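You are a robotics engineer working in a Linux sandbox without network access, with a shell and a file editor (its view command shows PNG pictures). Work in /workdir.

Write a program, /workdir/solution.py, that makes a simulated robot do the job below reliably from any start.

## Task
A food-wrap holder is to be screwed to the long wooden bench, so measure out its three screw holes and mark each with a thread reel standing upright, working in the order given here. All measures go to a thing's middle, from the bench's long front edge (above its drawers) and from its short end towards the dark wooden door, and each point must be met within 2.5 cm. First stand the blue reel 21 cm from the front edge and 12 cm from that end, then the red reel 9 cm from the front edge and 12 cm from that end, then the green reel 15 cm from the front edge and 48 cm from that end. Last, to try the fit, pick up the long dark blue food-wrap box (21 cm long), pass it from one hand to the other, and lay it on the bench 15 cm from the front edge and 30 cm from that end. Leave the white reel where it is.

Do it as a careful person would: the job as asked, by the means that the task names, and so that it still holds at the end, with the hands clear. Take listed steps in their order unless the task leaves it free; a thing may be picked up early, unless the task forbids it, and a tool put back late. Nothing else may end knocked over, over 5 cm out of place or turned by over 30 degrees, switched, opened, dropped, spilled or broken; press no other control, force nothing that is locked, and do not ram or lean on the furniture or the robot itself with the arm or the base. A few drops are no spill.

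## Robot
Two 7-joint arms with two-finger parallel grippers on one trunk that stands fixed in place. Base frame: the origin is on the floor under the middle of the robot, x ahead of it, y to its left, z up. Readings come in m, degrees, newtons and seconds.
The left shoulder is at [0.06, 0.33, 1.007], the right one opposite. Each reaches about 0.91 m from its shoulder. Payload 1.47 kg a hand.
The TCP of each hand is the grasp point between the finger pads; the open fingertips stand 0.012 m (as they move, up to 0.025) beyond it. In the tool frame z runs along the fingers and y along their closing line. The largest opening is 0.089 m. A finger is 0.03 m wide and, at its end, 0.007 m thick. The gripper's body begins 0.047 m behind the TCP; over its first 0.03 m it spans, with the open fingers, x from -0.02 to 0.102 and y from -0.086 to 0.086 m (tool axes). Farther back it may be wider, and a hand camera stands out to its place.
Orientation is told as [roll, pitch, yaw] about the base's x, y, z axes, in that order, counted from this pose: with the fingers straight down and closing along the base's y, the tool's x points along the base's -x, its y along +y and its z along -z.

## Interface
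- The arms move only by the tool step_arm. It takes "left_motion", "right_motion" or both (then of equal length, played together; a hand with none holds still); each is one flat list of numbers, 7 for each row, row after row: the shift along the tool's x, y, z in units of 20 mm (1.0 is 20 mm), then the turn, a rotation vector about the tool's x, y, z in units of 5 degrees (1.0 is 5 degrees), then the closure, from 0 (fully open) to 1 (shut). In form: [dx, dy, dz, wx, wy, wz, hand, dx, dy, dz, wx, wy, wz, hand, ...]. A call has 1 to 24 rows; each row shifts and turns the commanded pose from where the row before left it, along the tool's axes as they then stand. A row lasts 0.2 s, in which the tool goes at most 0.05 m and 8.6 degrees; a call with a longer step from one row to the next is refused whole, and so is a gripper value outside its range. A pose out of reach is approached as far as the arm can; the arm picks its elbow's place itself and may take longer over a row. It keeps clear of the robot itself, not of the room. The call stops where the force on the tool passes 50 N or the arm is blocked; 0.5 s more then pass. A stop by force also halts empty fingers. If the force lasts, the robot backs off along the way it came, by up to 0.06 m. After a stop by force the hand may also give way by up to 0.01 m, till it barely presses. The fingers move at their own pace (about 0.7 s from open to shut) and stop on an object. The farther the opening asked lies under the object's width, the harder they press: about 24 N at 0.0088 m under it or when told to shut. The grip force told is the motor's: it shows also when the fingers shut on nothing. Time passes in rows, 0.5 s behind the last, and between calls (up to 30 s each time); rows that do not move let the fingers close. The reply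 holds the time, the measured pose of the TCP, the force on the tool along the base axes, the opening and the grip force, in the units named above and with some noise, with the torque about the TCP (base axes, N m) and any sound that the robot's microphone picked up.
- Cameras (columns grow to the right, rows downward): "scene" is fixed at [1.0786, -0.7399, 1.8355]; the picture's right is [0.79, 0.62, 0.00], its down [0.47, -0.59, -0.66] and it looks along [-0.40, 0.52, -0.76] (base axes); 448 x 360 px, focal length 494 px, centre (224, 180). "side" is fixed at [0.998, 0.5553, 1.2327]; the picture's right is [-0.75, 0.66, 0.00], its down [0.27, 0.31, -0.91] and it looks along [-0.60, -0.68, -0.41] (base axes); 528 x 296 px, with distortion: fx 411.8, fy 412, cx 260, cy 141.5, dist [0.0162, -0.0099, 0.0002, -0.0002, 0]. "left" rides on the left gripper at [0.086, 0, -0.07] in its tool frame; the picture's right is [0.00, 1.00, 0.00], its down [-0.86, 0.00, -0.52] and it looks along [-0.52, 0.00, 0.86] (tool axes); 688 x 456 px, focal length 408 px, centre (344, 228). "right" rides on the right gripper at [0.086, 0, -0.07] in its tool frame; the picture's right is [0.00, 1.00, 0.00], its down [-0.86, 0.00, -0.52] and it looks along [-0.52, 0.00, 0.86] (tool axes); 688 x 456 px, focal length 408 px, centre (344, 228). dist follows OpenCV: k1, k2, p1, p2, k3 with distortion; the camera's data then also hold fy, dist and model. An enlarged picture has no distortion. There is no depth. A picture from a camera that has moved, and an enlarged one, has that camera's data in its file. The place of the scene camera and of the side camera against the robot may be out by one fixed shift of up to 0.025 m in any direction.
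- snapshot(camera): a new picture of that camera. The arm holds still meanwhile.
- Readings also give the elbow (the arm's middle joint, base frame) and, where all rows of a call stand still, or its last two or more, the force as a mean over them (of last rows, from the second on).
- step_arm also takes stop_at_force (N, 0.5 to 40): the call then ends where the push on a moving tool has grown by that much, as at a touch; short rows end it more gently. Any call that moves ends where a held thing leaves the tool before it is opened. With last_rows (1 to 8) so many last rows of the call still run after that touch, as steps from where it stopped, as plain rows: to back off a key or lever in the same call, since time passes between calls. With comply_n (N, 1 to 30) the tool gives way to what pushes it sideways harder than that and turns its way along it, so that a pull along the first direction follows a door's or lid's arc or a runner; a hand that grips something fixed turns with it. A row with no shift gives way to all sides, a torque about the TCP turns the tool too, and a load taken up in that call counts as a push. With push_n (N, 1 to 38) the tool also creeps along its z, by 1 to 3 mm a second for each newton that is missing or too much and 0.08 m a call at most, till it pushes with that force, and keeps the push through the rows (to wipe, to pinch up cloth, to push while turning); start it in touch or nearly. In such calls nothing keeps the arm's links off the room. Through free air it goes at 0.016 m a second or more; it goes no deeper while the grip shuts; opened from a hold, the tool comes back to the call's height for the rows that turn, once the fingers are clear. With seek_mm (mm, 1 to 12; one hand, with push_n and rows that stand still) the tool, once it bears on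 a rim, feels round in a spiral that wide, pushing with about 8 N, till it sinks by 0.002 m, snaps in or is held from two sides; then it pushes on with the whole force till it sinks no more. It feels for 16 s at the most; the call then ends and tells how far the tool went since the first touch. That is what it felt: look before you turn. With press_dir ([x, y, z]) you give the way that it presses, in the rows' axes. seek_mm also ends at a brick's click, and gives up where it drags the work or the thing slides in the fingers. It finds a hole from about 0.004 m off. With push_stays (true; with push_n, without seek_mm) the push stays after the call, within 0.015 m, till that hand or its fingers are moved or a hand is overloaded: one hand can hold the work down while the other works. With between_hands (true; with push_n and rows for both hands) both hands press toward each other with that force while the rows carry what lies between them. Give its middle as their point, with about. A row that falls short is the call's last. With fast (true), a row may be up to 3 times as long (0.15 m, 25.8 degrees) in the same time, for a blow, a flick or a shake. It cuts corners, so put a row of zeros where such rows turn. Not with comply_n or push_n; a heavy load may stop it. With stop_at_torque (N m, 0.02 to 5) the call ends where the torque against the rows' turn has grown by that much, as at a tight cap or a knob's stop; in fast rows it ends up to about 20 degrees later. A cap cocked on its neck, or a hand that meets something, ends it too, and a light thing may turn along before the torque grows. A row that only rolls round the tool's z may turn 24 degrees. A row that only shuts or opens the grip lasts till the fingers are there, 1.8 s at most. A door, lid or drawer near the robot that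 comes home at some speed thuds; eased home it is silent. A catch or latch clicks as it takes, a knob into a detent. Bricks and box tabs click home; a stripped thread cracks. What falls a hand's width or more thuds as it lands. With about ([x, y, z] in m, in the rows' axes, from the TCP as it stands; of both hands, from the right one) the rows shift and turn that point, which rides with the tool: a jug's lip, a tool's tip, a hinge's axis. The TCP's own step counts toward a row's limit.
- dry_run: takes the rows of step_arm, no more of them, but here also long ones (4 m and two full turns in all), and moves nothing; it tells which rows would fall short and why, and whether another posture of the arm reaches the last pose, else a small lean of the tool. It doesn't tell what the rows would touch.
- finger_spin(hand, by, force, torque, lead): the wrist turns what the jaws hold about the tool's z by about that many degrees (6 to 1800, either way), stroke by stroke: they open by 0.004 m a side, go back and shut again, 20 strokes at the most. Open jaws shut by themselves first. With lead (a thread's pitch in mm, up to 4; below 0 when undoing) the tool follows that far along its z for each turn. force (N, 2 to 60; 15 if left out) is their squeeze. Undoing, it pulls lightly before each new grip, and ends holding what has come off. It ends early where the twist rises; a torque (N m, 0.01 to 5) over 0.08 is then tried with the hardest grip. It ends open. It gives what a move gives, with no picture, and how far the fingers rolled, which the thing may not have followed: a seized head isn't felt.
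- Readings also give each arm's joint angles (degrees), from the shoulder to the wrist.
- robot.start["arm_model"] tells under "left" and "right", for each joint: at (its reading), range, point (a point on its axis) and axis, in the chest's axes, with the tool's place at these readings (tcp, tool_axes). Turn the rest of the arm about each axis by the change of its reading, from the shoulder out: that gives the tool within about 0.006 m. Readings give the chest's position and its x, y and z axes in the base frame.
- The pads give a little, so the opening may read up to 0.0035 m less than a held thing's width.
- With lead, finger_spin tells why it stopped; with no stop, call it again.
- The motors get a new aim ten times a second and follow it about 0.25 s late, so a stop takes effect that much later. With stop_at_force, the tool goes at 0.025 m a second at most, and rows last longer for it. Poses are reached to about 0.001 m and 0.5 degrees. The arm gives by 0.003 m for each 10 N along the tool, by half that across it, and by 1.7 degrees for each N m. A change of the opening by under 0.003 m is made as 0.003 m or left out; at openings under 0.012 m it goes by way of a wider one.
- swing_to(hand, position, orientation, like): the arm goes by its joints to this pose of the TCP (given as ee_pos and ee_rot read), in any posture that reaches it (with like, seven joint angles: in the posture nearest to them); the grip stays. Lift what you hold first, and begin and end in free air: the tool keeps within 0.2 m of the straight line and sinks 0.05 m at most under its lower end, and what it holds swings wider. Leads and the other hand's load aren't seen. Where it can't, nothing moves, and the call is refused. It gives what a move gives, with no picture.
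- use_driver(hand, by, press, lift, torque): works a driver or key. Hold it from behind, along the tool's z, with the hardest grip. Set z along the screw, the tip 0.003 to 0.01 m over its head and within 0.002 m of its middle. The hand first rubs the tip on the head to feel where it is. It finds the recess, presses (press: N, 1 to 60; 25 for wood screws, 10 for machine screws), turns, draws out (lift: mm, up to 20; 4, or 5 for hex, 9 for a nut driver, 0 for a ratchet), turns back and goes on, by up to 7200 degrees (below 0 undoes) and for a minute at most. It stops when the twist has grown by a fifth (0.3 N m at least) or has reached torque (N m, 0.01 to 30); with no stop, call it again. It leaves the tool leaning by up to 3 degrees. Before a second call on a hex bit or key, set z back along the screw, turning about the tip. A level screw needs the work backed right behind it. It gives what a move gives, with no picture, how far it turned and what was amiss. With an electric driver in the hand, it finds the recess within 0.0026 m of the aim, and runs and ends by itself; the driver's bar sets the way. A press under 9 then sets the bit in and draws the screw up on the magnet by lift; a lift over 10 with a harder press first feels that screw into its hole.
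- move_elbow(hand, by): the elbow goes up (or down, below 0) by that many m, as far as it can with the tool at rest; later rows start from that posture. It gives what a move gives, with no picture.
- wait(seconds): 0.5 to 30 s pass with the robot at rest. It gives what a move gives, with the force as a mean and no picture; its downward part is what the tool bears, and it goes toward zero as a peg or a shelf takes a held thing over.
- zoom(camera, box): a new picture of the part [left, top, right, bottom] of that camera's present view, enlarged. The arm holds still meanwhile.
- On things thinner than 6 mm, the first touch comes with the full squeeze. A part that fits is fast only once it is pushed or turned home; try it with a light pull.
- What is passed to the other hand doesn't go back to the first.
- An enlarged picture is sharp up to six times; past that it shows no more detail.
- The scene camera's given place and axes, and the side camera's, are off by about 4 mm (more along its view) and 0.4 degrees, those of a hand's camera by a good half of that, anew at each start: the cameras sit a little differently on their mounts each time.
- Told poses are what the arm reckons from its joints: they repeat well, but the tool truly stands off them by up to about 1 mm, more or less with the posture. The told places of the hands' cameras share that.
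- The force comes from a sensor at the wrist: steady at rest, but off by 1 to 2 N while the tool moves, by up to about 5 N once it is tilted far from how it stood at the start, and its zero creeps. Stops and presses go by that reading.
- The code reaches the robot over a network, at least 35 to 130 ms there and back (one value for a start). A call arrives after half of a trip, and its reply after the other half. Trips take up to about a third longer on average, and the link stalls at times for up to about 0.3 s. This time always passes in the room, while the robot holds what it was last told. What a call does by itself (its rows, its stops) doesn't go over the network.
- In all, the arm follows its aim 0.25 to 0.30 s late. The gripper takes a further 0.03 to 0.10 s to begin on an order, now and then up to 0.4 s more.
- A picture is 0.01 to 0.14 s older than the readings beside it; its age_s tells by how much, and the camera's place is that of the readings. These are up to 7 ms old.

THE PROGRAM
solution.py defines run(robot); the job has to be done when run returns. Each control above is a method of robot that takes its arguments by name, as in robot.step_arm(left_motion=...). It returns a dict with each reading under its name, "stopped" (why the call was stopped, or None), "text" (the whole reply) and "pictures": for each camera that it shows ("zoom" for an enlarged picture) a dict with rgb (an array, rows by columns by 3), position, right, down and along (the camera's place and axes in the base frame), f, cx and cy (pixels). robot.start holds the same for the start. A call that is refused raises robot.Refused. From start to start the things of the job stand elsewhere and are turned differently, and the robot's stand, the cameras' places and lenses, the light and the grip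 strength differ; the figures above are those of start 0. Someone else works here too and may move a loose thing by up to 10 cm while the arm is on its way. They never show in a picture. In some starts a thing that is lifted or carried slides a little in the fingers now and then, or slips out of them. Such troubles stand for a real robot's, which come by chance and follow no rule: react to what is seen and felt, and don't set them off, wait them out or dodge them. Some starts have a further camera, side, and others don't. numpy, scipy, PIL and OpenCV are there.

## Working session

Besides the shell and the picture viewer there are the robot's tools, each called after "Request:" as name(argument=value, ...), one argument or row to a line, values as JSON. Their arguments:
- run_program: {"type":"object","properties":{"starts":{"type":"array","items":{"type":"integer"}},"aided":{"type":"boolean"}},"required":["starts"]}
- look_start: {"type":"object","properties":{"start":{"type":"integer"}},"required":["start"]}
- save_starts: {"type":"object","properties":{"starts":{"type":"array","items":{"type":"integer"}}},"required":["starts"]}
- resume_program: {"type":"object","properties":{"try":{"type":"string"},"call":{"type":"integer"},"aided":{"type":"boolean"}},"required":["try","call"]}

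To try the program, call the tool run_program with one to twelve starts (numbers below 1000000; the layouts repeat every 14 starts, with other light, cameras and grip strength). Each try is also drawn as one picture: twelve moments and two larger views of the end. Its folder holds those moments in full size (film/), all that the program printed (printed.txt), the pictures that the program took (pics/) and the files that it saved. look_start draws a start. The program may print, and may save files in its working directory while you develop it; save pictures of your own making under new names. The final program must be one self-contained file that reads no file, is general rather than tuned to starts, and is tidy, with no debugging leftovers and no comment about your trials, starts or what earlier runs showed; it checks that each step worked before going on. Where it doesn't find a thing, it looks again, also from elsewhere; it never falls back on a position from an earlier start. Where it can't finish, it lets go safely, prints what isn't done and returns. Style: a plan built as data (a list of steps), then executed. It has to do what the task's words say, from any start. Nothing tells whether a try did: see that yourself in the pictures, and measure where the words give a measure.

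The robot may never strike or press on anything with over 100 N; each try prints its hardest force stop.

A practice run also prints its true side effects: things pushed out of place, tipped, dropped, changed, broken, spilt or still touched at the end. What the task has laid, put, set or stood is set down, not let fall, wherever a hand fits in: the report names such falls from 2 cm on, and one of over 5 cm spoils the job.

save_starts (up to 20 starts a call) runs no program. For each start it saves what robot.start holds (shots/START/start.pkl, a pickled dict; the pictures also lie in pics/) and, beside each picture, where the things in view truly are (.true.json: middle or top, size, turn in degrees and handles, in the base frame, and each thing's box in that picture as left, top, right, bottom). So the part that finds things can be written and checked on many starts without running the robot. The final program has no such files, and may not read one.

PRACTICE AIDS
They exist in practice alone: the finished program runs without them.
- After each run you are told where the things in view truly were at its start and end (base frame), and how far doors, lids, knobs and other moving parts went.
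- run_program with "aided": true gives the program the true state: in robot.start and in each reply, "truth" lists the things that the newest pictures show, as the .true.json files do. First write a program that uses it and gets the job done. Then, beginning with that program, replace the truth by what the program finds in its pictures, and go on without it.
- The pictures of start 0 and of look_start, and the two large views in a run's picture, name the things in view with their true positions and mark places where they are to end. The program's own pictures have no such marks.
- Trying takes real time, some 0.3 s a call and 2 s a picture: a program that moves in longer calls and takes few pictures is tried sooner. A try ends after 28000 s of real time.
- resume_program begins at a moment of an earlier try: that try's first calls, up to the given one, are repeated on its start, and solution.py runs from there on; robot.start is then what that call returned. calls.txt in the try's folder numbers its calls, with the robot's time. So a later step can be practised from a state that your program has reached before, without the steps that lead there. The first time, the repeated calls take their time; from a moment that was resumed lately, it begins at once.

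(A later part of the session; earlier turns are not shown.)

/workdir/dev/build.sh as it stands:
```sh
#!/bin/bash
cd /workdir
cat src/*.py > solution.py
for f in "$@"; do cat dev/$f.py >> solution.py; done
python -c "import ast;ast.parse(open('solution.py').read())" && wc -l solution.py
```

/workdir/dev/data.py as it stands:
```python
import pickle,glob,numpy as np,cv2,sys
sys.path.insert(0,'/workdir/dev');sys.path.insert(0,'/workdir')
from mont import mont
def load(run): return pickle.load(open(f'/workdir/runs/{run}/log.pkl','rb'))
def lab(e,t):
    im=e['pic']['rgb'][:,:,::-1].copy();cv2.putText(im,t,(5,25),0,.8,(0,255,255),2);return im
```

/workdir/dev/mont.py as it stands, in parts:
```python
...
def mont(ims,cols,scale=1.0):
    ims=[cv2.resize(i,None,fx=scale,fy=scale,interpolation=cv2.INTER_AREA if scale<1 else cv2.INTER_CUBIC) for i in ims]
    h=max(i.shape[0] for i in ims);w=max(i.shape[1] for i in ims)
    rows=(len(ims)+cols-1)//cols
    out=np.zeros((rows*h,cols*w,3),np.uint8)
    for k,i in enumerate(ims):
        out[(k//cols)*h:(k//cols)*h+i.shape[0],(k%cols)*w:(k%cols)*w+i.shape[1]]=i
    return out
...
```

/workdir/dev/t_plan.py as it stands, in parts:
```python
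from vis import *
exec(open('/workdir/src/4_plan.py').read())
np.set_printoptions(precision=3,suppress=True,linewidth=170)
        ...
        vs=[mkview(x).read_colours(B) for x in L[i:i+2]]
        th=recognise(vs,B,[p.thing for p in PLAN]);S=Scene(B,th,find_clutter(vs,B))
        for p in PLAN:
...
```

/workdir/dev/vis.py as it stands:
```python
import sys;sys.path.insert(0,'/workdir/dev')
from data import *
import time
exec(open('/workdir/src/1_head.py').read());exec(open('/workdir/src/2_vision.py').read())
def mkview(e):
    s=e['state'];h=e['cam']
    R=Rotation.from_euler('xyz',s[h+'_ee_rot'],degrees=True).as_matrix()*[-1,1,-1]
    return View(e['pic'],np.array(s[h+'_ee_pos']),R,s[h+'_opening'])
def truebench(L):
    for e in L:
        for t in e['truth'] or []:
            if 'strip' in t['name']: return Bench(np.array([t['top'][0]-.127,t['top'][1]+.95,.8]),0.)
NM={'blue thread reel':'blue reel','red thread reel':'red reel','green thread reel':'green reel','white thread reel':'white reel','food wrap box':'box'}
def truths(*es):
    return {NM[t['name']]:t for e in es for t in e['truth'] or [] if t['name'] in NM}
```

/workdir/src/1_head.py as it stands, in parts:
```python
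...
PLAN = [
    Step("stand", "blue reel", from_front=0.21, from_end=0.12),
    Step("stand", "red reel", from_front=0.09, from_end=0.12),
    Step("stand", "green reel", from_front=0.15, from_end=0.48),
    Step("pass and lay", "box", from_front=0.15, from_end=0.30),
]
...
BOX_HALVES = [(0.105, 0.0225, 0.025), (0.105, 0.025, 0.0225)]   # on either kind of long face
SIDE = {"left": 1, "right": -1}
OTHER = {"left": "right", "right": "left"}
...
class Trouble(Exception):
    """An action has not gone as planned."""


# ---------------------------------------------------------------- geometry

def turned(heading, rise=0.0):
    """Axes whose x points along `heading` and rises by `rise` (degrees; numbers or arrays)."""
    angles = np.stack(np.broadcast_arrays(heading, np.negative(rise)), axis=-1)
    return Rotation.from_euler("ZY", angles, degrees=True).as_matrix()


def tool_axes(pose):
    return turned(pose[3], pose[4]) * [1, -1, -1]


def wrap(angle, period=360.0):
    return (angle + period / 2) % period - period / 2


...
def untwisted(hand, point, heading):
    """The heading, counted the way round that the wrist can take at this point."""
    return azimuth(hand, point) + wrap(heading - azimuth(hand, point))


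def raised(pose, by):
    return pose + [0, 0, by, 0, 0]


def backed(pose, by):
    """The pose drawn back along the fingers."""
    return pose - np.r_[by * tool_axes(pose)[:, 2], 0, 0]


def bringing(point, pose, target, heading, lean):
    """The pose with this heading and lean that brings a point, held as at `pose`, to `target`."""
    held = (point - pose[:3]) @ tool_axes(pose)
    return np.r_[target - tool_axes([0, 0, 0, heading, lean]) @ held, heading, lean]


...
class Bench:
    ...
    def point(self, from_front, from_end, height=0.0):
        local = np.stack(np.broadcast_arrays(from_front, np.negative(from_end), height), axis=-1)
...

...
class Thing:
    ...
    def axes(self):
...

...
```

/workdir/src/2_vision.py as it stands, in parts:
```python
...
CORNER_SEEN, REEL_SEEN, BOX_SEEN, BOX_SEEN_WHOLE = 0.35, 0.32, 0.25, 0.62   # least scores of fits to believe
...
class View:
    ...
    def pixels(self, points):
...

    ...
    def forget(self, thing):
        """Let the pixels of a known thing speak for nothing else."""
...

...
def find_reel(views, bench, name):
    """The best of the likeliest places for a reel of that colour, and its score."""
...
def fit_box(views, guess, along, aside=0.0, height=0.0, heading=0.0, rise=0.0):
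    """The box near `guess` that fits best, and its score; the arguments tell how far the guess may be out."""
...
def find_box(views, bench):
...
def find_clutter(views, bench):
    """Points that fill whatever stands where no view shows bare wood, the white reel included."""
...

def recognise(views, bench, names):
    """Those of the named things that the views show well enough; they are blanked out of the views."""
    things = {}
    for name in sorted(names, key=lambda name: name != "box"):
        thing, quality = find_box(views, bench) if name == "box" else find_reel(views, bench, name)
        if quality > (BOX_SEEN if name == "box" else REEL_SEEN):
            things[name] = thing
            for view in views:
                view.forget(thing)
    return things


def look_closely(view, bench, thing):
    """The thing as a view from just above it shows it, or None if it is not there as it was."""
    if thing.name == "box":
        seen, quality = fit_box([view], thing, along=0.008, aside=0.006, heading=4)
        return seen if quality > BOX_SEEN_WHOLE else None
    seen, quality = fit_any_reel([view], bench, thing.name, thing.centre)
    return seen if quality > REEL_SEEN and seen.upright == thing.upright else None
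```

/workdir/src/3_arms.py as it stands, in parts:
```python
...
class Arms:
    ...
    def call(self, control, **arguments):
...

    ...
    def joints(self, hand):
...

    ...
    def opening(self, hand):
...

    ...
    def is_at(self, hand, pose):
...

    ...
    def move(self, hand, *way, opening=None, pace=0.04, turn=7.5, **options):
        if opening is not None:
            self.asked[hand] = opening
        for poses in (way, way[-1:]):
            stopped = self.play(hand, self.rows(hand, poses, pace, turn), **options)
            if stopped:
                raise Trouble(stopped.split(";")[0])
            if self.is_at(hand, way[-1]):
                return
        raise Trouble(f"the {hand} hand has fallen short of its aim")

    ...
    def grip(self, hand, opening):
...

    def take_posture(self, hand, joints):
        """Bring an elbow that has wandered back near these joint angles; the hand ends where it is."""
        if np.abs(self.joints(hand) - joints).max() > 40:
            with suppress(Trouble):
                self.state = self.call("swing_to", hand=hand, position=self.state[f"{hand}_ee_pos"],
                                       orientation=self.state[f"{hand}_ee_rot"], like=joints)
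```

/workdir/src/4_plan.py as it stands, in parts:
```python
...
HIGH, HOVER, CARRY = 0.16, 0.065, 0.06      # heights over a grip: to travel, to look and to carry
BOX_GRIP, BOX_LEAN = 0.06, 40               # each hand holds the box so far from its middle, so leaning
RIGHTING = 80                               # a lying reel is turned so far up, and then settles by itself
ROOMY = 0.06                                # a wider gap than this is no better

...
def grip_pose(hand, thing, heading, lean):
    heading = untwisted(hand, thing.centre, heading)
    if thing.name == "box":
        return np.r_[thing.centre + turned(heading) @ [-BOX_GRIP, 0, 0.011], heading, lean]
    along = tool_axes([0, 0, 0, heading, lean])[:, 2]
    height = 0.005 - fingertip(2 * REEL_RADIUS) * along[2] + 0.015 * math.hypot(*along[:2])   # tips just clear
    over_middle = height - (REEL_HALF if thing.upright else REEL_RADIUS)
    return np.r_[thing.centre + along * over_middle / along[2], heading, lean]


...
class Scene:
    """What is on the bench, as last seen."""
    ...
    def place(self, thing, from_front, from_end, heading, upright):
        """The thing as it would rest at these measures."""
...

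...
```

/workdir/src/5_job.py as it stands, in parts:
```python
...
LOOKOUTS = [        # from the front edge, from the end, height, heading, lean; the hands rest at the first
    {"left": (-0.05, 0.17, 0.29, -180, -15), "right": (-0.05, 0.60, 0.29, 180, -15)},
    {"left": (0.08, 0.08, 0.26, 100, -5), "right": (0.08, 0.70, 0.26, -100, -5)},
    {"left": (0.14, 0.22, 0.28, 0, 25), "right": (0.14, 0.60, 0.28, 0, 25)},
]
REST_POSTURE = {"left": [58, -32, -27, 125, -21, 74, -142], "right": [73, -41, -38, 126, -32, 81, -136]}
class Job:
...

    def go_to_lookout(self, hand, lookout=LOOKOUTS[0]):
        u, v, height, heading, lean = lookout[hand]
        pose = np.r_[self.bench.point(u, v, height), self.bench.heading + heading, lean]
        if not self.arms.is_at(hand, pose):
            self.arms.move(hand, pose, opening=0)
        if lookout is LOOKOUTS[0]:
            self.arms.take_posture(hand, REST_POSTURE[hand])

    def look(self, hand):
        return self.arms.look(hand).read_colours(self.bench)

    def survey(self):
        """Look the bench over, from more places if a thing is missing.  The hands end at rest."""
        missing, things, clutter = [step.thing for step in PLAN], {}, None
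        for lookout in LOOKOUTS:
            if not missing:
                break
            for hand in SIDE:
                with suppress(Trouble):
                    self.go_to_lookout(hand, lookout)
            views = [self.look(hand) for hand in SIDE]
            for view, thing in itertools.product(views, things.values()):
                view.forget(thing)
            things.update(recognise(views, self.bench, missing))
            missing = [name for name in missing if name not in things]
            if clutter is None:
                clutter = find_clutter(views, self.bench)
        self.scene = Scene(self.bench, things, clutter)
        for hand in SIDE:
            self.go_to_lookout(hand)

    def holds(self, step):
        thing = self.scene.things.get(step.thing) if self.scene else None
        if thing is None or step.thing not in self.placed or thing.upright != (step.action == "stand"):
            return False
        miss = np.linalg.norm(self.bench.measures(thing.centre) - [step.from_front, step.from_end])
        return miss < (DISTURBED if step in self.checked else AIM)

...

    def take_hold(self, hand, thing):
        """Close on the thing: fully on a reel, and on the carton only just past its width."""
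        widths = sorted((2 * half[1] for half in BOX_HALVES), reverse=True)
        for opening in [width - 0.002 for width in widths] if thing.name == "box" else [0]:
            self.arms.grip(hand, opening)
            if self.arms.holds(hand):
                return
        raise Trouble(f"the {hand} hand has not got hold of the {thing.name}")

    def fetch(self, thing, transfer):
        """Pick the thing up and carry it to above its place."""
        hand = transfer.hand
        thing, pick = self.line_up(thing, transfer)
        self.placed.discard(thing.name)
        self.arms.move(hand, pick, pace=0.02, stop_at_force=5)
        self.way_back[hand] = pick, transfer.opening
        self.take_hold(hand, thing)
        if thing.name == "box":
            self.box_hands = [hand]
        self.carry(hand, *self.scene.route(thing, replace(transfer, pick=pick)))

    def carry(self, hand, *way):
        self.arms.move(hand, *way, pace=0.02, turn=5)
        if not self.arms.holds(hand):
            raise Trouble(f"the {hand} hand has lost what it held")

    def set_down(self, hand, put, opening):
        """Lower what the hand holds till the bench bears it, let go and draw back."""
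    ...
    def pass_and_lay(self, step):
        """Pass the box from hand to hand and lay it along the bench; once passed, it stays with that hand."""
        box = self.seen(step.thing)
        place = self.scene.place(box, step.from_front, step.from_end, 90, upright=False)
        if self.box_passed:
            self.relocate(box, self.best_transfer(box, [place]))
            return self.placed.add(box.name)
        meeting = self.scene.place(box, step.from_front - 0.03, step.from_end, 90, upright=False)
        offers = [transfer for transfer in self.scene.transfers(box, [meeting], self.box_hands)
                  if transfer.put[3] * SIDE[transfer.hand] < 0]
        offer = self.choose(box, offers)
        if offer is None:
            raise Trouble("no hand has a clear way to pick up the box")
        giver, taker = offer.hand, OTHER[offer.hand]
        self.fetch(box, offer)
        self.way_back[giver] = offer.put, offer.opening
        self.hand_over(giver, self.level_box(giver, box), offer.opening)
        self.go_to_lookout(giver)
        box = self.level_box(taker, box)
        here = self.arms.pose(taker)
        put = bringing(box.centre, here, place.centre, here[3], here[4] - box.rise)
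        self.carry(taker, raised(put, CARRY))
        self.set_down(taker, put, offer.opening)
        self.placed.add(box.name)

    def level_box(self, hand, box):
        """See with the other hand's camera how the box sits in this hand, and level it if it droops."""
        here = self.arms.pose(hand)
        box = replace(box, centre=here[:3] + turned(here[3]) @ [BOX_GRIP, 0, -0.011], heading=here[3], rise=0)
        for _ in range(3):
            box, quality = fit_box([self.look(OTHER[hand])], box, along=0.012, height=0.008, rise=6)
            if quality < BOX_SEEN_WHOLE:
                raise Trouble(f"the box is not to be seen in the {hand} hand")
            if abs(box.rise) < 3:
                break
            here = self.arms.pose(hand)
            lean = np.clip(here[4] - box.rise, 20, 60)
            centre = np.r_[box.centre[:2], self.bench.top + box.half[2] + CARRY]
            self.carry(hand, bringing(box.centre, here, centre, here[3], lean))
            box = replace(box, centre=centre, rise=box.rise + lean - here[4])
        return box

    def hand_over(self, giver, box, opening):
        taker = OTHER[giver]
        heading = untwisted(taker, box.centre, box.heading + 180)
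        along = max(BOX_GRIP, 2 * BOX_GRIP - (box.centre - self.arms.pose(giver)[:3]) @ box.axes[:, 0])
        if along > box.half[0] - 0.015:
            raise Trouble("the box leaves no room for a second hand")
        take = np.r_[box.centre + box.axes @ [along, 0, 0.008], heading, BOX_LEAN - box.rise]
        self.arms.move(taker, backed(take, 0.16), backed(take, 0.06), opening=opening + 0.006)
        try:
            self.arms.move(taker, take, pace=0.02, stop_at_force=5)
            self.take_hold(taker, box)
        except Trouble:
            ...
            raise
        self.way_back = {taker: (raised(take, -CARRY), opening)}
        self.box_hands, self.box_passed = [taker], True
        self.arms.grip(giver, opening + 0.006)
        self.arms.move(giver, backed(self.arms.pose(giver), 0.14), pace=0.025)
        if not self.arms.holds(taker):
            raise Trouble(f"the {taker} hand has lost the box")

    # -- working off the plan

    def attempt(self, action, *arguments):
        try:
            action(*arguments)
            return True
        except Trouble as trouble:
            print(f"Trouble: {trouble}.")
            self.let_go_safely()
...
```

```bash
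cd /workdir && python - <<'EOF'
def sub(path,old,new):
    s=open(path).read();assert old in s,old;open(path,'w').write(s.replace(old,new))
sub('src/1_head.py','''    """An action has not gone as planned."""
''','''    """An action has not gone as planned."""


class FellShort(Trouble):
    """The arm could not follow a move to its end."""
''')
s=open('src/3_arms.py').read()
s=s.replace('raise Trouble(f"the {hand} hand has fallen short','raise FellShort(f"the {hand} hand has fallen short')
a=s.index('    def take_posture')
s=s[:a]+'''    def swing(self, hand, pose, joints):
        """Go to the pose by the joints, into the posture nearest to the given one."""
        turn = Rotation.from_matrix(tool_axes(pose) * [-1, 1, -1]).as_euler("xyz", degrees=True)
        self.state = self.call("swing_to", hand=hand, position=pose[:3].tolist(), orientation=turn.tolist(),
                               like=joints)
'''
open('src/3_arms.py','w').write(s)
sub('src/4_plan.py','''BOX_GRIP, BOX_LEAN = 0.06, 40               # each hand holds the box so far from its middle, so leaning
''','''BOX_GRIP, BOX_LEAN = 0.06, 40               # each hand holds the box so far from its middle, so leaning
FIRM, LIGHT = 0.008, 0.002                  # how far under its width the fingers are told to close on the box
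''')
sub('src/4_plan.py','[-BOX_GRIP, 0, 0.011]','[-BOX_GRIP, 0, 0.008]')
s=open('src/5_job.py').read()
a=s.index('    def go_to_lookout');b=s.index('    def look(self, hand)')
s=s[:a]+'''    def lookout_pose(self, from_front, from_end, height, heading, lean):
        return np.r_[self.bench.point(from_front, from_end, height), self.bench.heading + heading, lean]

    def rest(self, hand):
        """Bring the hand to its first lookout, and back into its posture if the elbow has wandered."""
        pose = self.lookout_pose(*LOOKOUTS[0][hand])
        if not self.arms.is_at(hand, pose):
            with suppress(FellShort):
                self.arms.move(hand, pose, opening=0)
        if not self.arms.is_at(hand, pose) or np.abs(self.arms.joints(hand) - REST_POSTURE[hand]).max() > 35:
            with suppress(Trouble):
                self.arms.swing(hand, pose, REST_POSTURE[hand])

'''+s[b:]
a=s.index('    def survey(self)');b=s.index('    def holds(self, step)')
s=s[:a]+'''    def survey(self):
        """Look the bench over, from more places if a thing is missing.  The hands end at rest."""
        for hand in SIDE:
            self.rest(hand)
        views = [self.look(hand) for hand in SIDE]
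        things = recognise(views, self.bench, {})
        clutter = find_clutter(views, self.bench)
        for lookout in LOOKOUTS[1:]:
            if len(things) < len(PLAN):
                for hand in SIDE:
                    with suppress(FellShort):
                        self.arms.move(hand, self.lookout_pose(*lookout[hand]))
                things = recognise([self.look(hand) for hand in SIDE], self.bench, things)
        self.scene = Scene(self.bench, things, clutter)
        for hand in SIDE:
            self.rest(hand)

'''+s[b:]
s=s.replace('''            self.arms.move(hand, self.lookout_pose(*lookout[hand]))''','''            self.arms.move(hand, self.lookout_pose(*lookout[hand]))''')
a=s.index('    def take_hold');b=s.index('    def fetch')
s=s[:a]+'''    def take_hold(self, hand, thing):
        """Close on the thing: fully on a reel, and on the carton only a little past the width that is felt."""
        narrow, wide = sorted(2 * half[1] for half in BOX_HALVES)
        self.arms.grip(hand, wide - FIRM if thing.name == "box" else 0)
        if thing.name == "box" and self.arms.opening(hand) < narrow + 0.001:
            self.arms.grip(hand, narrow - FIRM)
        self.check_hold(hand)

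    def check_hold(self, hand):
        if not self.arms.holds(hand):
            raise Trouble(f"the {hand} hand is empty")

'''+s[b:]
s=s.replace('''        if not self.arms.holds(hand):
            raise Trouble(f"the {hand} hand has lost what it held")
''','''        self.check_hold(hand)
''')
a=s.index('        giver, taker = offer.hand');b=s.index('    # -- working off the plan')
s=s[:a]+'''        giver, taker = offer.hand, OTHER[offer.hand]
        self.fetch(box, offer)
        self.way_back[giver] = offer.put, offer.opening
        box = self.level_box(giver, box)
        take = self.hand_over(giver, box, offer.opening + 0.006)
        put = bringing(box.centre, take, place.centre, untwisted(taker, take, place.heading + 90 + 90 * SIDE[taker]),
                       BOX_LEAN)
        self.carry(taker, raised(put, CARRY))
        self.set_down(taker, put, offer.opening)
        self.placed.add(box.name)

    def level_box(self, hand, box):
        """See with the other hand's camera how the box sits in this hand, and level it if it droops."""
        here = self.arms.pose(hand)
        box = replace(box, centre=here[:3] + turned(here[3]) @ [BOX_GRIP, 0, -0.008], heading=here[3], rise=0)
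        for looks_left in (2, 1, 0):
            box, quality = fit_box([self.look(OTHER[hand])], box, along=0.012, height=0.008, rise=6)
            if quality < BOX_SEEN_WHOLE:
                raise Trouble(f"the box is not to be seen in the {hand} hand")
            if abs(box.rise) < 4 or not looks_left:
                return box
            here = self.arms.pose(hand)
            lean = np.clip(here[4] - box.rise, 20, 60)
            centre = np.r_[box.centre[:2], self.bench.top + box.half[2] + CARRY]
            self.carry(hand, bringing(box.centre, here, centre, here[3], lean))
            box = replace(box, centre=centre, rise=box.rise + lean - here[4])

    def hand_over(self, giver, box, opening):
        """Let the other hand take the box by its free end; give the pose in which it took hold.

        The two hands never squeeze firmly at once, since their forces add up on the carton."""
        taker, firm = OTHER[giver], self.arms.asked[giver]
        along = max(BOX_GRIP, 2 * BOX_GRIP - (box.centre - self.arms.pose(giver)[:3]) @ box.axes[:, 0])
        if along > box.half[0] - 0.015 or abs(box.rise) > 12:
            raise Trouble("the box has slid too far for the other hand to take it")
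        heading = untwisted(taker, box.centre, box.heading + 180)
        take = np.r_[box.centre + box.axes @ [along, 0, 0.005], heading, BOX_LEAN - box.rise]
        self.arms.move(taker, backed(take, 0.16), backed(take, 0.06), opening=opening)
        try:
            self.check_hold(giver)
            self.arms.move(taker, take, pace=0.02, stop_at_force=5)
            self.arms.grip(taker, firm + FIRM - LIGHT)
            self.arms.grip(giver, firm + FIRM - LIGHT)
            self.arms.grip(taker, firm)
            self.check_hold(taker)
        except Trouble:
            self.arms.grip(taker, opening)
            self.arms.grip(giver, firm)
            self.arms.move(taker, backed(take, 0.16), pace=0.02)
            raise
        self.way_back = {taker: (raised(take, -CARRY), opening)}
        self.box_hands, self.box_passed = [taker], True
        self.arms.grip(giver, opening)
        self.arms.move(giver, backed(self.arms.pose(giver), 0.14), pace=0.025)
        self.check_hold(taker)
        return take

'''+s[b:]
s=s.replace('''        put = bringing(box.centre, take, place.centre, untwisted(taker, take, place.heading + 90 + 90 * SIDE[taker]),
                       BOX_LEAN)
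''','''        put = bringing(box.centre, take, place.centre, take[3] + wrap(place.heading - take[3], 180), BOX_LEAN)
''')
open('src/5_job.py','w').write(s)
s=open('src/2_vision.py').read()
a=s.index('def recognise');b=s.index('def look_closely')
s=s[:a]+'''def recognise(views, bench, known):
    """The known things, and those others of the plan that the views show well enough."""
    things = {}
    for name in sorted((step.thing for step in PLAN), key=lambda name: name != "box"):
        if name in known:
            thing, quality = known[name], 1
        else:
            thing, quality = find_box(views, bench) if name == "box" else find_reel(views, bench, name)
        if quality > (BOX_SEEN if name == "box" else REEL_SEEN):
            things[name] = thing
            for view in views:
                view.forget(thing)
    return things


'''+s[b:]
open('src/2_vision.py','w').write(s)
EOF
sed -i 's/recognise(vs,B,\[p.thing for p in PLAN\])/recognise(vs,B,{})/' dev/t_plan.py dev/t_clutter.py
dev/build.sh debug
```

```text
1089 solution.py
```

Request:
run_program(
  starts=[1,2,4,6,7,8,9,10,11,12],
  aided=true,
)

```text
start 1: the program ran to its end; ended at 190 s after 86 calls; force stops 0; side effects: none; picture: runs/008_start1/film.png
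truly, at the start (base frame, m): blue thread reel middle [0.655, 0.023, 0.82], turned 71.0 degrees; front edge strip top [0.597, -0.53, 0.8], turned -90.0 degrees; red thread reel middle [0.555, 0.036, 0.82], turned 2.0 degrees; green thread reel middle [0.624, 0.099, 0.82], turned 62.0 degrees; food wrap box middle [0.572, -0.303, 0.825], turned -180.0 degrees; white thread reel middle [0.76, 0.08, 0.82], turned -180.0 degrees
truly, at the end (base frame, m): blue thread reel middle [0.682, 0.301, 0.82], turned 87.0 degrees; front edge strip top [0.597, -0.53, 0.8], turned -90.0 degrees; red thread reel middle [0.561, 0.302, 0.82], turned 29.0 degrees; green thread reel middle [0.616, -0.059, 0.82], turned 61.0 degrees; food wrap box middle [0.619, 0.122, 0.825], turned -91.0 degrees
truly, parts that move: spoon drawer slides from 0 (shut) to 320 (open) mm: 0 at the start, 0 to 0 on the way, 0 at the end; egg steamer start key slides from 0 (shut) to 3 (open) mm: -0 at the start, -0 to -0 on the way, -0 at the end; chopstick drawer slides from 0 (shut) to 320 (open) mm: 0 at the start, 0 to 0 on the way, 0 at the end
Done: stand the blue reel, 21 cm from the front edge and 12 cm from the end.
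Done: stand the red reel, 9 cm from the front edge and 12 cm from the end.
Done: stand the green reel, 15 cm from the front edge and 48 cm from the end.
Done: pass and lay the box, 15 cm from the front edge and 30 cm from the end.

start 2: the program ran to its end; ended at 283 s after 127 calls; force stops 0; side effects: none; picture: runs/008_start2/film.png
truly, at the start (base frame, m): blue thread reel middle [0.654, 0.063, 0.82], turned 71.0 degrees; front edge strip top [0.597, -0.53, 0.8], turned -90.0 degrees; red thread reel middle [0.583, 0.044, 0.82], turned -111.0 degrees; green thread reel middle [0.627, 0.118, 0.82], turned -4.0 degrees; food wrap box middle [0.598, -0.218, 0.825], turned 180.0 degrees
truly, at the end (base frame, m): blue thread reel middle [0.682, 0.298, 0.82], turned 23.0 degrees; front edge strip top [0.597, -0.53, 0.8], turned -90.0 degrees; red thread reel middle [0.56, 0.298, 0.82], turned -81.0 degrees; green thread reel middle [0.621, -0.061, 0.82], turned -19.0 degrees; food wrap box middle [0.623, 0.118, 0.825], turned -90.0 degrees
truly, parts that move: spoon drawer slides from 0 (shut) to 320 (open) mm: 0 at the start, 0 to 0 on the way, 0 at the end; egg steamer start key slides from 0 (shut) to 3 (open) mm: -0 at the start, -0 to -0 on the way, -0 at the end; chopstick drawer slides from 0 (shut) to 320 (open) mm: 0 at the start, 0 to 0 on the way, 0 at the end
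Trouble: stopped in row 14 (left hand): the held thing left the tool.
Trouble: the box is no longer where it was.
Done: stand the blue reel, 21 cm from the front edge and 12 cm from the end.
Done: stand the red reel, 9 cm from the front edge and 12 cm from the end.
Done: stand the green reel, 15 cm from the front edge and 48 cm from the end.
Done: pass and lay the box, 15 cm from the front edge and 30 cm from the end.

start 4: the program ran to its end; ended at 250 s after 120 calls; force stops 0; side effects: none; picture: runs/008_start4/film.png
truly, at the start (base frame, m): blue thread reel middle [0.757, 0.014, 0.82], turned -61.0 degrees; front edge strip top [0.647, -0.58, 0.8], turned -90.0 degrees; red thread reel middle [0.647, -0.008, 0.82], turned 79.0 degrees; green thread reel middle [0.689, 0.063, 0.82], turned 140.0 degrees; food wrap box middle [0.701, -0.297, 0.825], turned 180.0 degrees
truly, at the end (base frame, m): blue thread reel middle [0.733, 0.248, 0.82], turned -66.0 degrees; front edge strip top [0.647, -0.58, 0.8], turned -90.0 degrees; red thread reel middle [0.612, 0.248, 0.82], turned 79.0 degrees; green thread reel middle [0.671, -0.111, 0.82], turned 128.0 degrees; food wrap box middle [0.672, 0.069, 0.825], turned -90.0 degrees
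truly, parts that move: spoon drawer slides from 0 (shut) to 320 (open) mm: 0 at the start, 0 to 0 on the way, 0 at the end; egg steamer start key slides from 0 (shut) to 3 (open) mm: -0 at the start, -0 to -0 on the way, -0 at the end; chopstick drawer slides from 0 (shut) to 320 (open) mm: 0 at the start, 0 to 0 on the way, 0 at the end
Trouble: stopped in row 11 (right hand): the held thing left the tool.
Trouble: stopped in row 2 (right hand): the held thing left the tool.
Trouble: stopped in row 23 (right hand): the held thing left the tool.
Done: stand the blue reel, 21 cm from the front edge and 12 cm from the end.
Done: stand the red reel, 9 cm from the front edge and 12 cm from the end.
Done: stand the green reel, 15 cm from the front edge and 48 cm from the end.
Done: pass and lay the box, 15 cm from the front edge and 30 cm from the end.

start 6: the program ran to its end; ended at 183 s after 87 calls; force stops 0; side effects: none; picture: runs/008_start6/film.png
truly, at the start (base frame, m): blue thread reel middle [0.702, -0.013, 0.82], turned -67.0 degrees; front edge strip top [0.597, -0.58, 0.8], turned -90.0 degrees; red thread reel middle [0.607, -0.011, 0.82], turned -121.0 degrees; green thread reel middle [0.651, 0.072, 0.82], turned -109.0 degrees; food wrap box middle [0.677, -0.199, 0.825], turned 180.0 degrees; white thread reel middle [0.76, 0.03, 0.82], turned 180.0 degrees
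truly, at the end (base frame, m): blue thread reel middle [0.683, 0.251, 0.82], turned -67.0 degrees; front edge strip top [0.597, -0.58, 0.8], turned -90.0 degrees; red thread reel middle [0.563, 0.251, 0.82], turned -106.0 degrees; green thread reel middle [0.621, -0.109, 0.82], turned -123.0 degrees; food wrap box middle [0.622, 0.073, 0.825], turned -90.0 degrees
truly, parts that move: spoon drawer slides from 0 (shut) to 320 (open) mm: 0 at the start, 0 to 0 on the way, 0 at the end; egg steamer start key slides from 0 (shut) to 3 (open) mm: -0 at the start, -0 to -0 on the way, -0 at the end; chopstick drawer slides from 0 (shut) to 320 (open) mm: 0 at the start, 0 to 0 on the way, 0 at the end
Done: stand the blue reel, 21 cm from the front edge and 12 cm from the end.
Done: stand the red reel, 9 cm from the front edge and 12 cm from the end.
Done: stand the green reel, 15 cm from the front edge and 48 cm from the end.
Done: pass and lay the box, 15 cm from the front edge and 30 cm from the end.

start 7: the program ran to its end; ended at 180 s after 84 calls; force stops 0; side effects: none; picture: runs/008_start7/film.png
truly, at the start (base frame, m): blue thread reel middle [0.666, -0.012, 0.82], turned 110.0 degrees; front edge strip top [0.597, -0.58, 0.8], turned -90.0 degrees; red thread reel middle [0.606, -0.008, 0.82], turned 52.0 degrees; green thread reel middle [0.647, 0.06, 0.82], turned 154.0 degrees; food wrap box middle [0.682, -0.197, 0.825], turned 180.0 degrees; white thread reel middle [0.76, 0.03, 0.82], turned 180.0 degrees
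truly, at the end (base frame, m): blue thread reel middle [0.682, 0.247, 0.82], turned 125.0 degrees; front edge strip top [0.597, -0.58, 0.8], turned -90.0 degrees; red thread reel middle [0.562, 0.248, 0.82], turned 52.0 degrees; green thread reel middle [0.621, -0.113, 0.82], turned 144.0 degrees; food wrap box middle [0.621, 0.07, 0.825], turned -90.0 degrees
truly, parts that move: spoon drawer slides from 0 (shut) to 320 (open) mm: 0 at the start, 0 to 0 on the way, 0 at the end; egg steamer start key slides from 0 (shut) to 3 (open) mm: -0 at the start, -0 to -0 on the way, -0 at the end; chopstick drawer slides from 0 (shut) to 320 (open) mm: 0 at the start, 0 to 0 on the way, 0 at the end
Done: stand the blue reel, 21 cm from the front edge and 12 cm from the end.
Done: stand the red reel, 9 cm from the front edge and 12 cm from the end.
Done: stand the green reel, 15 cm from the front edge and 48 cm from the end.
Done: pass and lay the box, 15 cm from the front edge and 30 cm from the end.

start 8: the program ran to its end; ended at 188 s after 84 calls; force stops 0; side effects: none; picture: runs/008_start8/film.png
truly, at the start (base frame, m): blue thread reel middle [0.664, 0.01, 0.82], turned 140.0 degrees; front edge strip top [0.597, -0.58, 0.8], turned -90.0 degrees; red thread reel middle [0.556, -0.02, 0.82], turned -129.0 degrees; green thread reel middle [0.596, 0.092, 0.82], turned 57.0 degrees; food wrap box middle [0.596, -0.375, 0.825], turned 180.0 degrees; white thread reel middle [0.76, 0.03, 0.82], turned 180.0 degrees
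truly, at the end (base frame, m): blue thread reel middle [0.682, 0.247, 0.82], turned 154.0 degrees; front edge strip top [0.597, -0.58, 0.8], turned -90.0 degrees; red thread reel middle [0.561, 0.249, 0.82], turned -114.0 degrees; green thread reel middle [0.624, -0.113, 0.82], turned 29.0 degrees; food wrap box middle [0.623, 0.063, 0.825], turned -90.0 degrees
truly, parts that move: spoon drawer slides from 0 (shut) to 320 (open) mm: 0 at the start, 0 to 0 on the way, 0 at the end; egg steamer start key slides from 0 (shut) to 3 (open) mm: -0 at the start, -0 to -0 on the way, -0 at the end; chopstick drawer slides from 0 (shut) to 320 (open) mm: 0 at the start, 0 to 0 on the way, 0 at the end
Done: stand the blue reel, 21 cm from the front edge and 12 cm from the end.
Done: stand the red reel, 9 cm from the front edge and 12 cm from the end.
Done: stand the green reel, 15 cm from the front edge and 48 cm from the end.
Done: pass and lay the box, 15 cm from the front edge and 30 cm from the end.

start 9: the program ran to its end; ended at 201 s after 97 calls; force stops 0; side effects: none; picture: runs/008_start9/film.png
truly, at the start (base frame, m): blue thread reel middle [0.651, -0.032, 0.82], turned -68.0 degrees; front edge strip top [0.597, -0.58, 0.8], turned -90.0 degrees; red thread reel middle [0.551, 0.006, 0.82], turned 140.0 degrees; green thread reel middle [0.592, 0.097, 0.82], turned 94.0 degrees; food wrap box middle [0.559, -0.327, 0.825], turned -180.0 degrees
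truly, at the end (base frame, m): blue thread reel middle [0.682, 0.248, 0.82], turned -38.0 degrees; front edge strip top [0.597, -0.58, 0.8], turned -90.0 degrees; red thread reel middle [0.562, 0.247, 0.82], turned 155.0 degrees; green thread reel middle [0.624, -0.112, 0.82], turned 97.0 degrees; food wrap box middle [0.624, 0.073, 0.825], turned -90.0 degrees
truly, parts that move: spoon drawer slides from 0 (shut) to 320 (open) mm: 0 at the start, 0 to 0 on the way, 0 at the end; egg steamer start key slides from 0 (shut) to 3 (open) mm: -0 at the start, -0 to -0 on the way, -0 at the end; chopstick drawer slides from 0 (shut) to 320 (open) mm: 0 at the start, 0 to 0 on the way, 0 at the end
Trouble: stopped in row 10 (right hand): the held thing left the tool.
Done: stand the blue reel, 21 cm from the front edge and 12 cm from the end.
Done: stand the red reel, 9 cm from the front edge and 12 cm from the end.
Done: stand the green reel, 15 cm from the front edge and 48 cm from the end.
Done: pass and lay the box, 15 cm from the front edge and 30 cm from the end.

start 10: the program ran to its end; ended at 180 s after 84 calls; force stops 0; side effects: none; picture: runs/008_start10/film.png
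truly, at the start (base frame, m): blue thread reel middle [0.708, 0.007, 0.82], turned 1.0 degrees; front edge strip top [0.647, -0.58, 0.8], turned -90.0 degrees; red thread reel middle [0.62, -0.01, 0.82], turned 180.0 degrees; green thread reel middle [0.642, 0.058, 0.82], turned 91.0 degrees; food wrap box middle [0.733, -0.265, 0.825], turned 180.0 degrees
truly, at the end (base frame, m): blue thread reel middle [0.734, 0.251, 0.82], turned 28.0 degrees; front edge strip top [0.647, -0.58, 0.8], turned -90.0 degrees; red thread reel middle [0.612, 0.249, 0.82], turned -126.0 degrees; green thread reel middle [0.67, -0.109, 0.82], turned 82.0 degrees; food wrap box middle [0.67, 0.074, 0.825], turned -90.0 degrees
truly, parts that move: spoon drawer slides from 0 (shut) to 320 (open) mm: 0 at the start, 0 to 0 on the way, 0 at the end; egg steamer start key slides from 0 (shut) to 3 (open) mm: -0 at the start, -0 to -0 on the way, -0 at the end; chopstick drawer slides from 0 (shut) to 320 (open) mm: 0 at the start, 0 to 0 on the way, 0 at the end
Done: stand the blue reel, 21 cm from the front edge and 12 cm from the end.
Done: stand the red reel, 9 cm from the front edge and 12 cm from the end.
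Done: stand the green reel, 15 cm from the front edge and 48 cm from the end.
Done: pass and lay the box, 15 cm from the front edge and 30 cm from the end.

start 11: the program ran to its end; ended at 351 s after 166 calls; force stops 0; side effects: reel tipped; reel tipped; picture: runs/008_start11/film.png
truly, at the start (base frame, m): blue thread reel middle [0.689, 0.0, 0.82], turned 85.0 degrees; front edge strip top [0.597, -0.58, 0.8], turned -90.0 degrees; red thread reel middle [0.597, 0.007, 0.82], turned -172.0 degrees; green thread reel middle [0.618, 0.076, 0.82], turned -89.0 degrees; food wrap box middle [0.648, -0.168, 0.825], turned 180.0 degrees
truly, at the end (base frame, m): 
truly, parts that move: spoon drawer slides from 0 (shut) to 320 (open) mm: 0 at the start, 0 to 0 on the way, 0 at the end; egg steamer start key slides from 0 (shut) to 3 (open) mm: -0 at the start, -0 to -0 on the way, -0 at the end
Trouble: stopped in row 17 (left hand): the held thing left the tool.
Trouble: stopped in row 10 (left hand): the held thing left the tool.
Trouble: stopped in row 5 (right hand): the held thing left the tool.
Trouble: stopped in row 11 (right hand): the held thing left the tool.
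Done: stand the blue reel, 21 cm from the front edge and 12 cm from the end.
Done: stand the red reel, 9 cm from the front edge and 12 cm from the end.
Done: stand the green reel, 15 cm from the front edge and 48 cm from the end.
Done: pass and lay the box, 15 cm from the front edge and 30 cm from the end.

start 12: the program ran to its end; ended at 191 s after 86 calls; force stops 0; side effects: none; picture: runs/008_start12/film.png
truly, at the start (base frame, m): blue thread reel middle [0.663, 0.012, 0.82], turned -150.0 degrees; front edge strip top [0.597, -0.58, 0.8], turned -90.0 degrees; red thread reel middle [0.57, -0.01, 0.82], turned 180.0 degrees; green thread reel middle [0.63, 0.11, 0.82], turned 180.0 degrees; food wrap box middle [0.597, -0.342, 0.825], turned 180.0 degrees; red bean cup middle [0.83, 0.25, 0.83], turned 180.0 degrees; white thread reel middle [0.76, 0.03, 0.82], turned 180.0 degrees
truly, at the end (base frame, m): blue thread reel middle [0.681, 0.247, 0.82], turned -133.0 degrees; front edge strip top [0.597, -0.58, 0.8], turned -90.0 degrees; red thread reel middle [0.561, 0.247, 0.82], turned -172.0 degrees; green thread reel middle [0.62, -0.114, 0.82], turned 158.0 degrees; food wrap box middle [0.619, 0.065, 0.825], turned -90.0 degrees
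truly, parts that move: spoon drawer slides from 0 (shut) to 320 (open) mm: 0 at the start, 0 to 0 on the way, 0 at the end; egg steamer start key slides from 0 (shut) to 3 (open) mm: -0 at the start, -0 to -0 on the way, -0 at the end; chopstick drawer slides from 0 (shut) to 320 (open) mm: 0 at the start, 0 to 0 on the way, 0 at the end
Done: stand the blue reel, 21 cm from the front edge and 12 cm from the end.
Done: stand the red reel, 9 cm from the front edge and 12 cm from the end.
Done: stand the green reel, 15 cm from the front edge and 48 cm from the end.
Done: pass and lay the box, 15 cm from the front edge and 30 cm from the end.
```

```bash
cd /workdir && grep -E "TROUBLE|truth|choose|look_closely|left the tool|find_reel.*r0 " runs/008_start11/dbg.txt | cut -c1-170; echo ======; grep -E "TROUBLE|truth|choose|left the tool|level_box " runs/008_start4/dbg.txt | cut -c1-170
```

```text
        truth blue thread reel [0.689, 0.0, 0.82] 85.0 0
        truth red thread reel [0.597, 0.007, 0.82] -172.0 0
        truth green thread reel [0.618, 0.076, 0.82] -89.0 0
        truth food wrap box [0.648, -0.168, 0.825] 180.0 0
        truth white thread reel [0.76, 0.03, 0.82] 180.0 0
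  > choose left 0.057 [0.684, -0.0, 0.832, -15.0, 16.0] [0.678, 0.247, 0.832, -15.0, 16.0] (0.2s)
  > look_closely blue reel [0.689, -0.003, 0.819] h0 r90 (0.2s)
        truth blue thread reel [0.708, 0.263, 0.818] 120.0 79
  46.3 step_ l [0.677, 0.246, 0.892] [-15.0, 16.0] op 0.0 21.4 F [-0.3, 0.0, -0.1] q [55, 38, -58, 101, 47, 48, -37] stopped in row 17 (left hand): the held thing left th
!!! TROUBLE stopped in row 17 (left hand): the held thing left the tool
        truth blue thread reel [0.722, 0.242, 0.815] 123.0 90
  > find_reel blue reel: blue reel [0.722, 0.241, 0.815] h32 r0 q0.83 (0.3s)
  > choose left 0.057 [0.715, 0.237, 0.833, -147.566, -25.0] [0.566, 0.24, 0.831, -15.0, 55.0] (0.1s)
  > look_closely blue reel [0.721, 0.243, 0.815] h33 r0 (0.1s)
        truth blue thread reel [0.611, 0.241, 0.876] -134.0 90
        truth blue thread reel [0.581, 0.236, 0.879] -172.0 170
        truth blue thread reel [0.582, 0.236, 0.822] -172.0 170
  > choose left 0.057 [0.577, 0.237, 0.831, -15.0, 8.0] [0.68, 0.246, 0.831, -15.0, 8.0] (0.1s)
  > look_closely blue reel [0.577, 0.235, 0.819] h0 r90 (0.1s)
        truth blue thread reel [0.576, 0.234, 0.82] -172.0 180
        truth blue thread reel [0.68, 0.246, 0.88] -172.0 180
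        truth blue thread reel [0.682, 0.246, 0.82] -172.0 180
  > choose left 0.057 [0.596, 0.006, 0.829, -60.0, 0.0] [0.561, 0.246, 0.829, -15.0, 0.0] (0.2s)
  > look_closely red reel [0.596, 0.005, 0.819] h0 r90 (0.1s)
  > choose left 0.057 [0.609, 0.079, 0.833, -30.0, 32.0] [0.621, -0.106, 0.833, -90.0, 32.0] (0.1s)
  > look_closely green reel [0.618, 0.074, 0.819] h0 r90 (0.1s)
 171.6 step_ l [0.615, 0.06, 0.894] [-55.0, 32.0] op 0.0 22.1 F [0.1, 0.0, 0.2] q [31, 19, -8, 113, 47, 26, -70] stopped in row 10 (left hand): the held thing left the to
!!! TROUBLE stopped in row 10 (left hand): the held thing left the tool
  > find_reel green reel: green reel [0.586, 0.091, 0.815] h135 r0 q0.92 (0.2s)
  > choose left 0.057 [0.587, 0.09, 0.83, -44.863, -5.0] [0.569, 0.093, 0.823, -30.0, 75.0] (0.2s)
  > look_closely green reel [0.587, 0.09, 0.815] h-41 r0 (0.1s)
  > choose left 0.057 [0.566, 0.092, 0.833, -30.0, 32.0] [0.621, -0.106, 0.833, -90.0, 32.0] (0.1s)
  > look_closely green reel [0.573, 0.086, 0.819] h0 r90 (0.1s)
  > choose right 0.059 [0.586, -0.169, 0.832, -0.626, 40.0] [0.591, 0.006, 0.832, 90.0, 40.0] (0.1s)
  > look_closely box [0.646, -0.169, 0.824] h-1 r0 w0.045 (0.2s)
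 270.4 step_ r [0.692, -0.102, 0.892] [90.0, 40.0] op 0.0373 0.1 F [0.5, -0.6, 0.3] q [-36, 74, 80, 80, -38, 59, -60] stopped in row 5 (right hand): the held thing left t
!!! TROUBLE stopped in row 5 (right hand): the held thing left the tool
  > choose right 0.071 [0.694, -0.154, 0.832, 90.982, 40.0] [0.591, 0.006, 0.832, 90.0, 40.0] (0.1s)
  > look_closely box [0.69, -0.095, 0.824] h90 r0 w0.045 (0.2s)
 296.1 step_ r [0.692, -0.046, 0.892] [90.0, 40.0] op 0.0373 0.0 F [0.8, -0.1, 0.3] q [40, 50, -44, 74, 76, 77, -108] stopped in row 11 (right hand): the held thing left 
!!! TROUBLE stopped in row 11 (right hand): the held thing left the tool
  > choose right 0.071 [0.693, -0.099, 0.832, 90.707, 40.0] [0.591, 0.006, 0.832, 90.0, 40.0] (0.1s)
  > look_closely box [0.69, -0.04, 0.824] h89 r0 w0.045 (0.2s)
======
        truth blue thread reel [0.757, 0.014, 0.82] -61.0 0
        truth red thread reel [0.647, -0.008, 0.82] 79.0 0
        truth green thread reel [0.689, 0.063, 0.82] 140.0 0
        truth food wrap box [0.701, -0.297, 0.825] 180.0 0
        truth white thread reel [0.81, 0.03, 0.82] 180.0 0
  > choose left 0.057 [0.749, 0.013, 0.833, 0.0, 40.0] [0.719, 0.249, 0.833, -0.0, 40.0] (0.1s)
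        truth blue thread reel [0.758, 0.013, 0.82] -65.0 1
        truth blue thread reel [0.732, 0.249, 0.88] -65.0 1
        truth blue thread reel [0.733, 0.248, 0.82] -66.0 0
  > choose left 0.057 [0.646, -0.008, 0.832, -15.0, 16.0] [0.607, 0.249, 0.832, -15.0, 16.0] (0.1s)
        truth red thread reel [0.612, 0.248, 0.88] 80.0 0
        truth red thread reel [0.613, 0.249, 0.82] 80.0 0
  > choose right 0.057 [0.686, 0.059, 0.833, 30.0, 24.0] [0.666, -0.113, 0.833, 15.0, 24.0] (0.1s)
        truth green thread reel [0.671, -0.019, 0.82] 133.0 1
 111.8 step_ r [0.67, -0.07, 0.892] [19.0, 24.0] op 0.0 16.3 F [-0.4, 0.0, 0.0] q [72, 45, -60, 98, 57, 41, -29] stopped in row 11 (right hand): the held thing left the t
!!! TROUBLE stopped in row 11 (right hand): the held thing left the tool
        truth green thread reel [0.671, -0.02, 0.82] 134.0 0
  > choose right 0.057 [0.67, -0.022, 0.832, 30.0, 16.0] [0.668, -0.112, 0.832, 15.0, 16.0] (0.1s)
        truth green thread reel [0.672, -0.112, 0.881] 129.0 1
        truth green thread reel [0.671, -0.112, 0.82] 129.0 0
  > choose right 0.071 [0.645, -0.298, 0.832, -0.264, 40.0] [0.641, 0.008, 0.832, 90.2, 40.0] (0.1s)
        truth food wrap box [0.602, -0.26, 0.874] -90.0 3
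        truth food wrap box [0.602, -0.261, 0.825] -90.0 0
 172.5 step_ r [0.602, -0.292, 0.891] [90.0, 40.0] op 0.0373 0.1 F [0.3, 0.8, 0.0] q [31, 36, -53, 100, 64, 86, -133] stopped in row 2 (right hand): the held thing left t
!!! TROUBLE stopped in row 2 (right hand): the held thing left the tool
  > choose right 0.071 [0.606, -0.32, 0.832, 90.226, 40.0] [0.641, 0.008, 0.832, 90.2, 40.0] (0.1s)
        truth food wrap box [0.622, 0.029, 0.825] -88.0 0
 196.8 step_ r [0.64, 0.008, 0.892] [91.0, 40.0] op 0.0373 0.1 F [0.0, 0.1, -0.2] q [52, 45, -46, 85, 77, 71, -108] stopped in row 23 (right hand): the held thing left th
!!! TROUBLE stopped in row 23 (right hand): the held thing left the tool
  > choose right 0.071 [0.626, -0.031, 0.832, 92.353, 40.0] [0.641, 0.008, 0.832, 90.2, 40.0] (0.1s)
        truth food wrap box [0.641, 0.068, 0.885] -90.0 0
  > level_box box [0.642, 0.069, 0.886] h90 r-2 w0.045 (0.3s)
        truth food wrap box [0.671, 0.068, 0.885] -90.0 2
        truth food wrap box [0.672, 0.069, 0.825] -90.0 0
```

View /workdir/runs/008_start11/film.png

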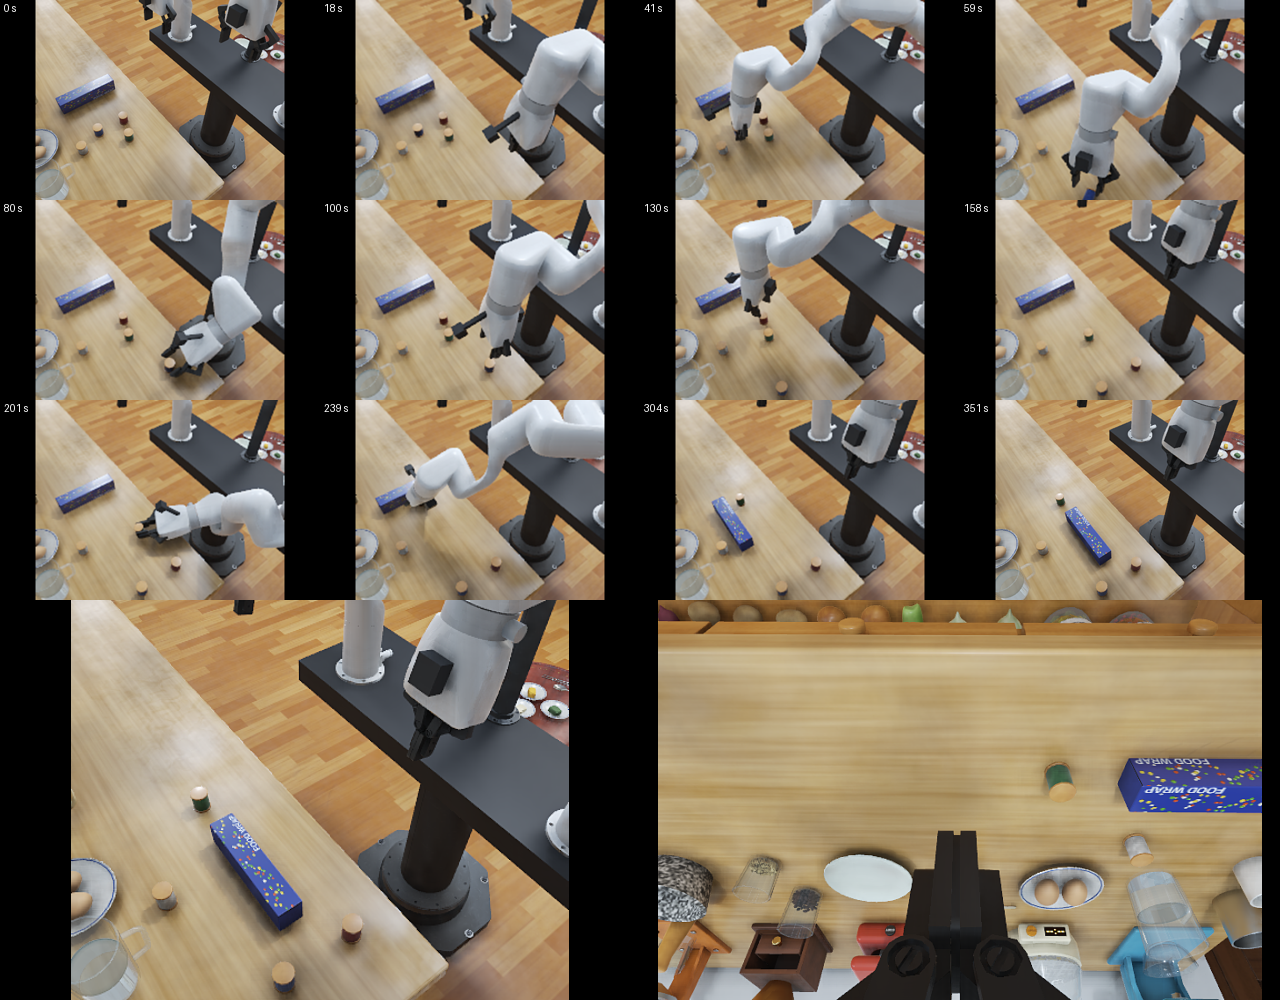

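```bash
cd /workdir/dev && cat > t_ends.py <<'EOF'
from vis import *
L=load('008_start11');B=truebench(L);ims=[]
for i,e in enumerate(L):
    if e['tag']=='line_up' and len(ims)<8:
        v=mkview(e);p=np.array(e['state'][e['cam']+'_ee_pos']);p[2]=.82
        x,y=v.pixels(p).astype(int)
        im=e['pic']['rgb'][max(y-65,0):y+65,max(x-65,0):x+65,::-1]
        im=cv2.resize(im,(390,390),interpolation=cv2.INTER_CUBIC);cv2.putText(im,str(i),(5,25),0,.8,(0,255,255),2);ims.append(im)
cv2.imwrite('a.png',mont(ims,4))
EOF
python t_ends.py
```

```text
(no output)
```

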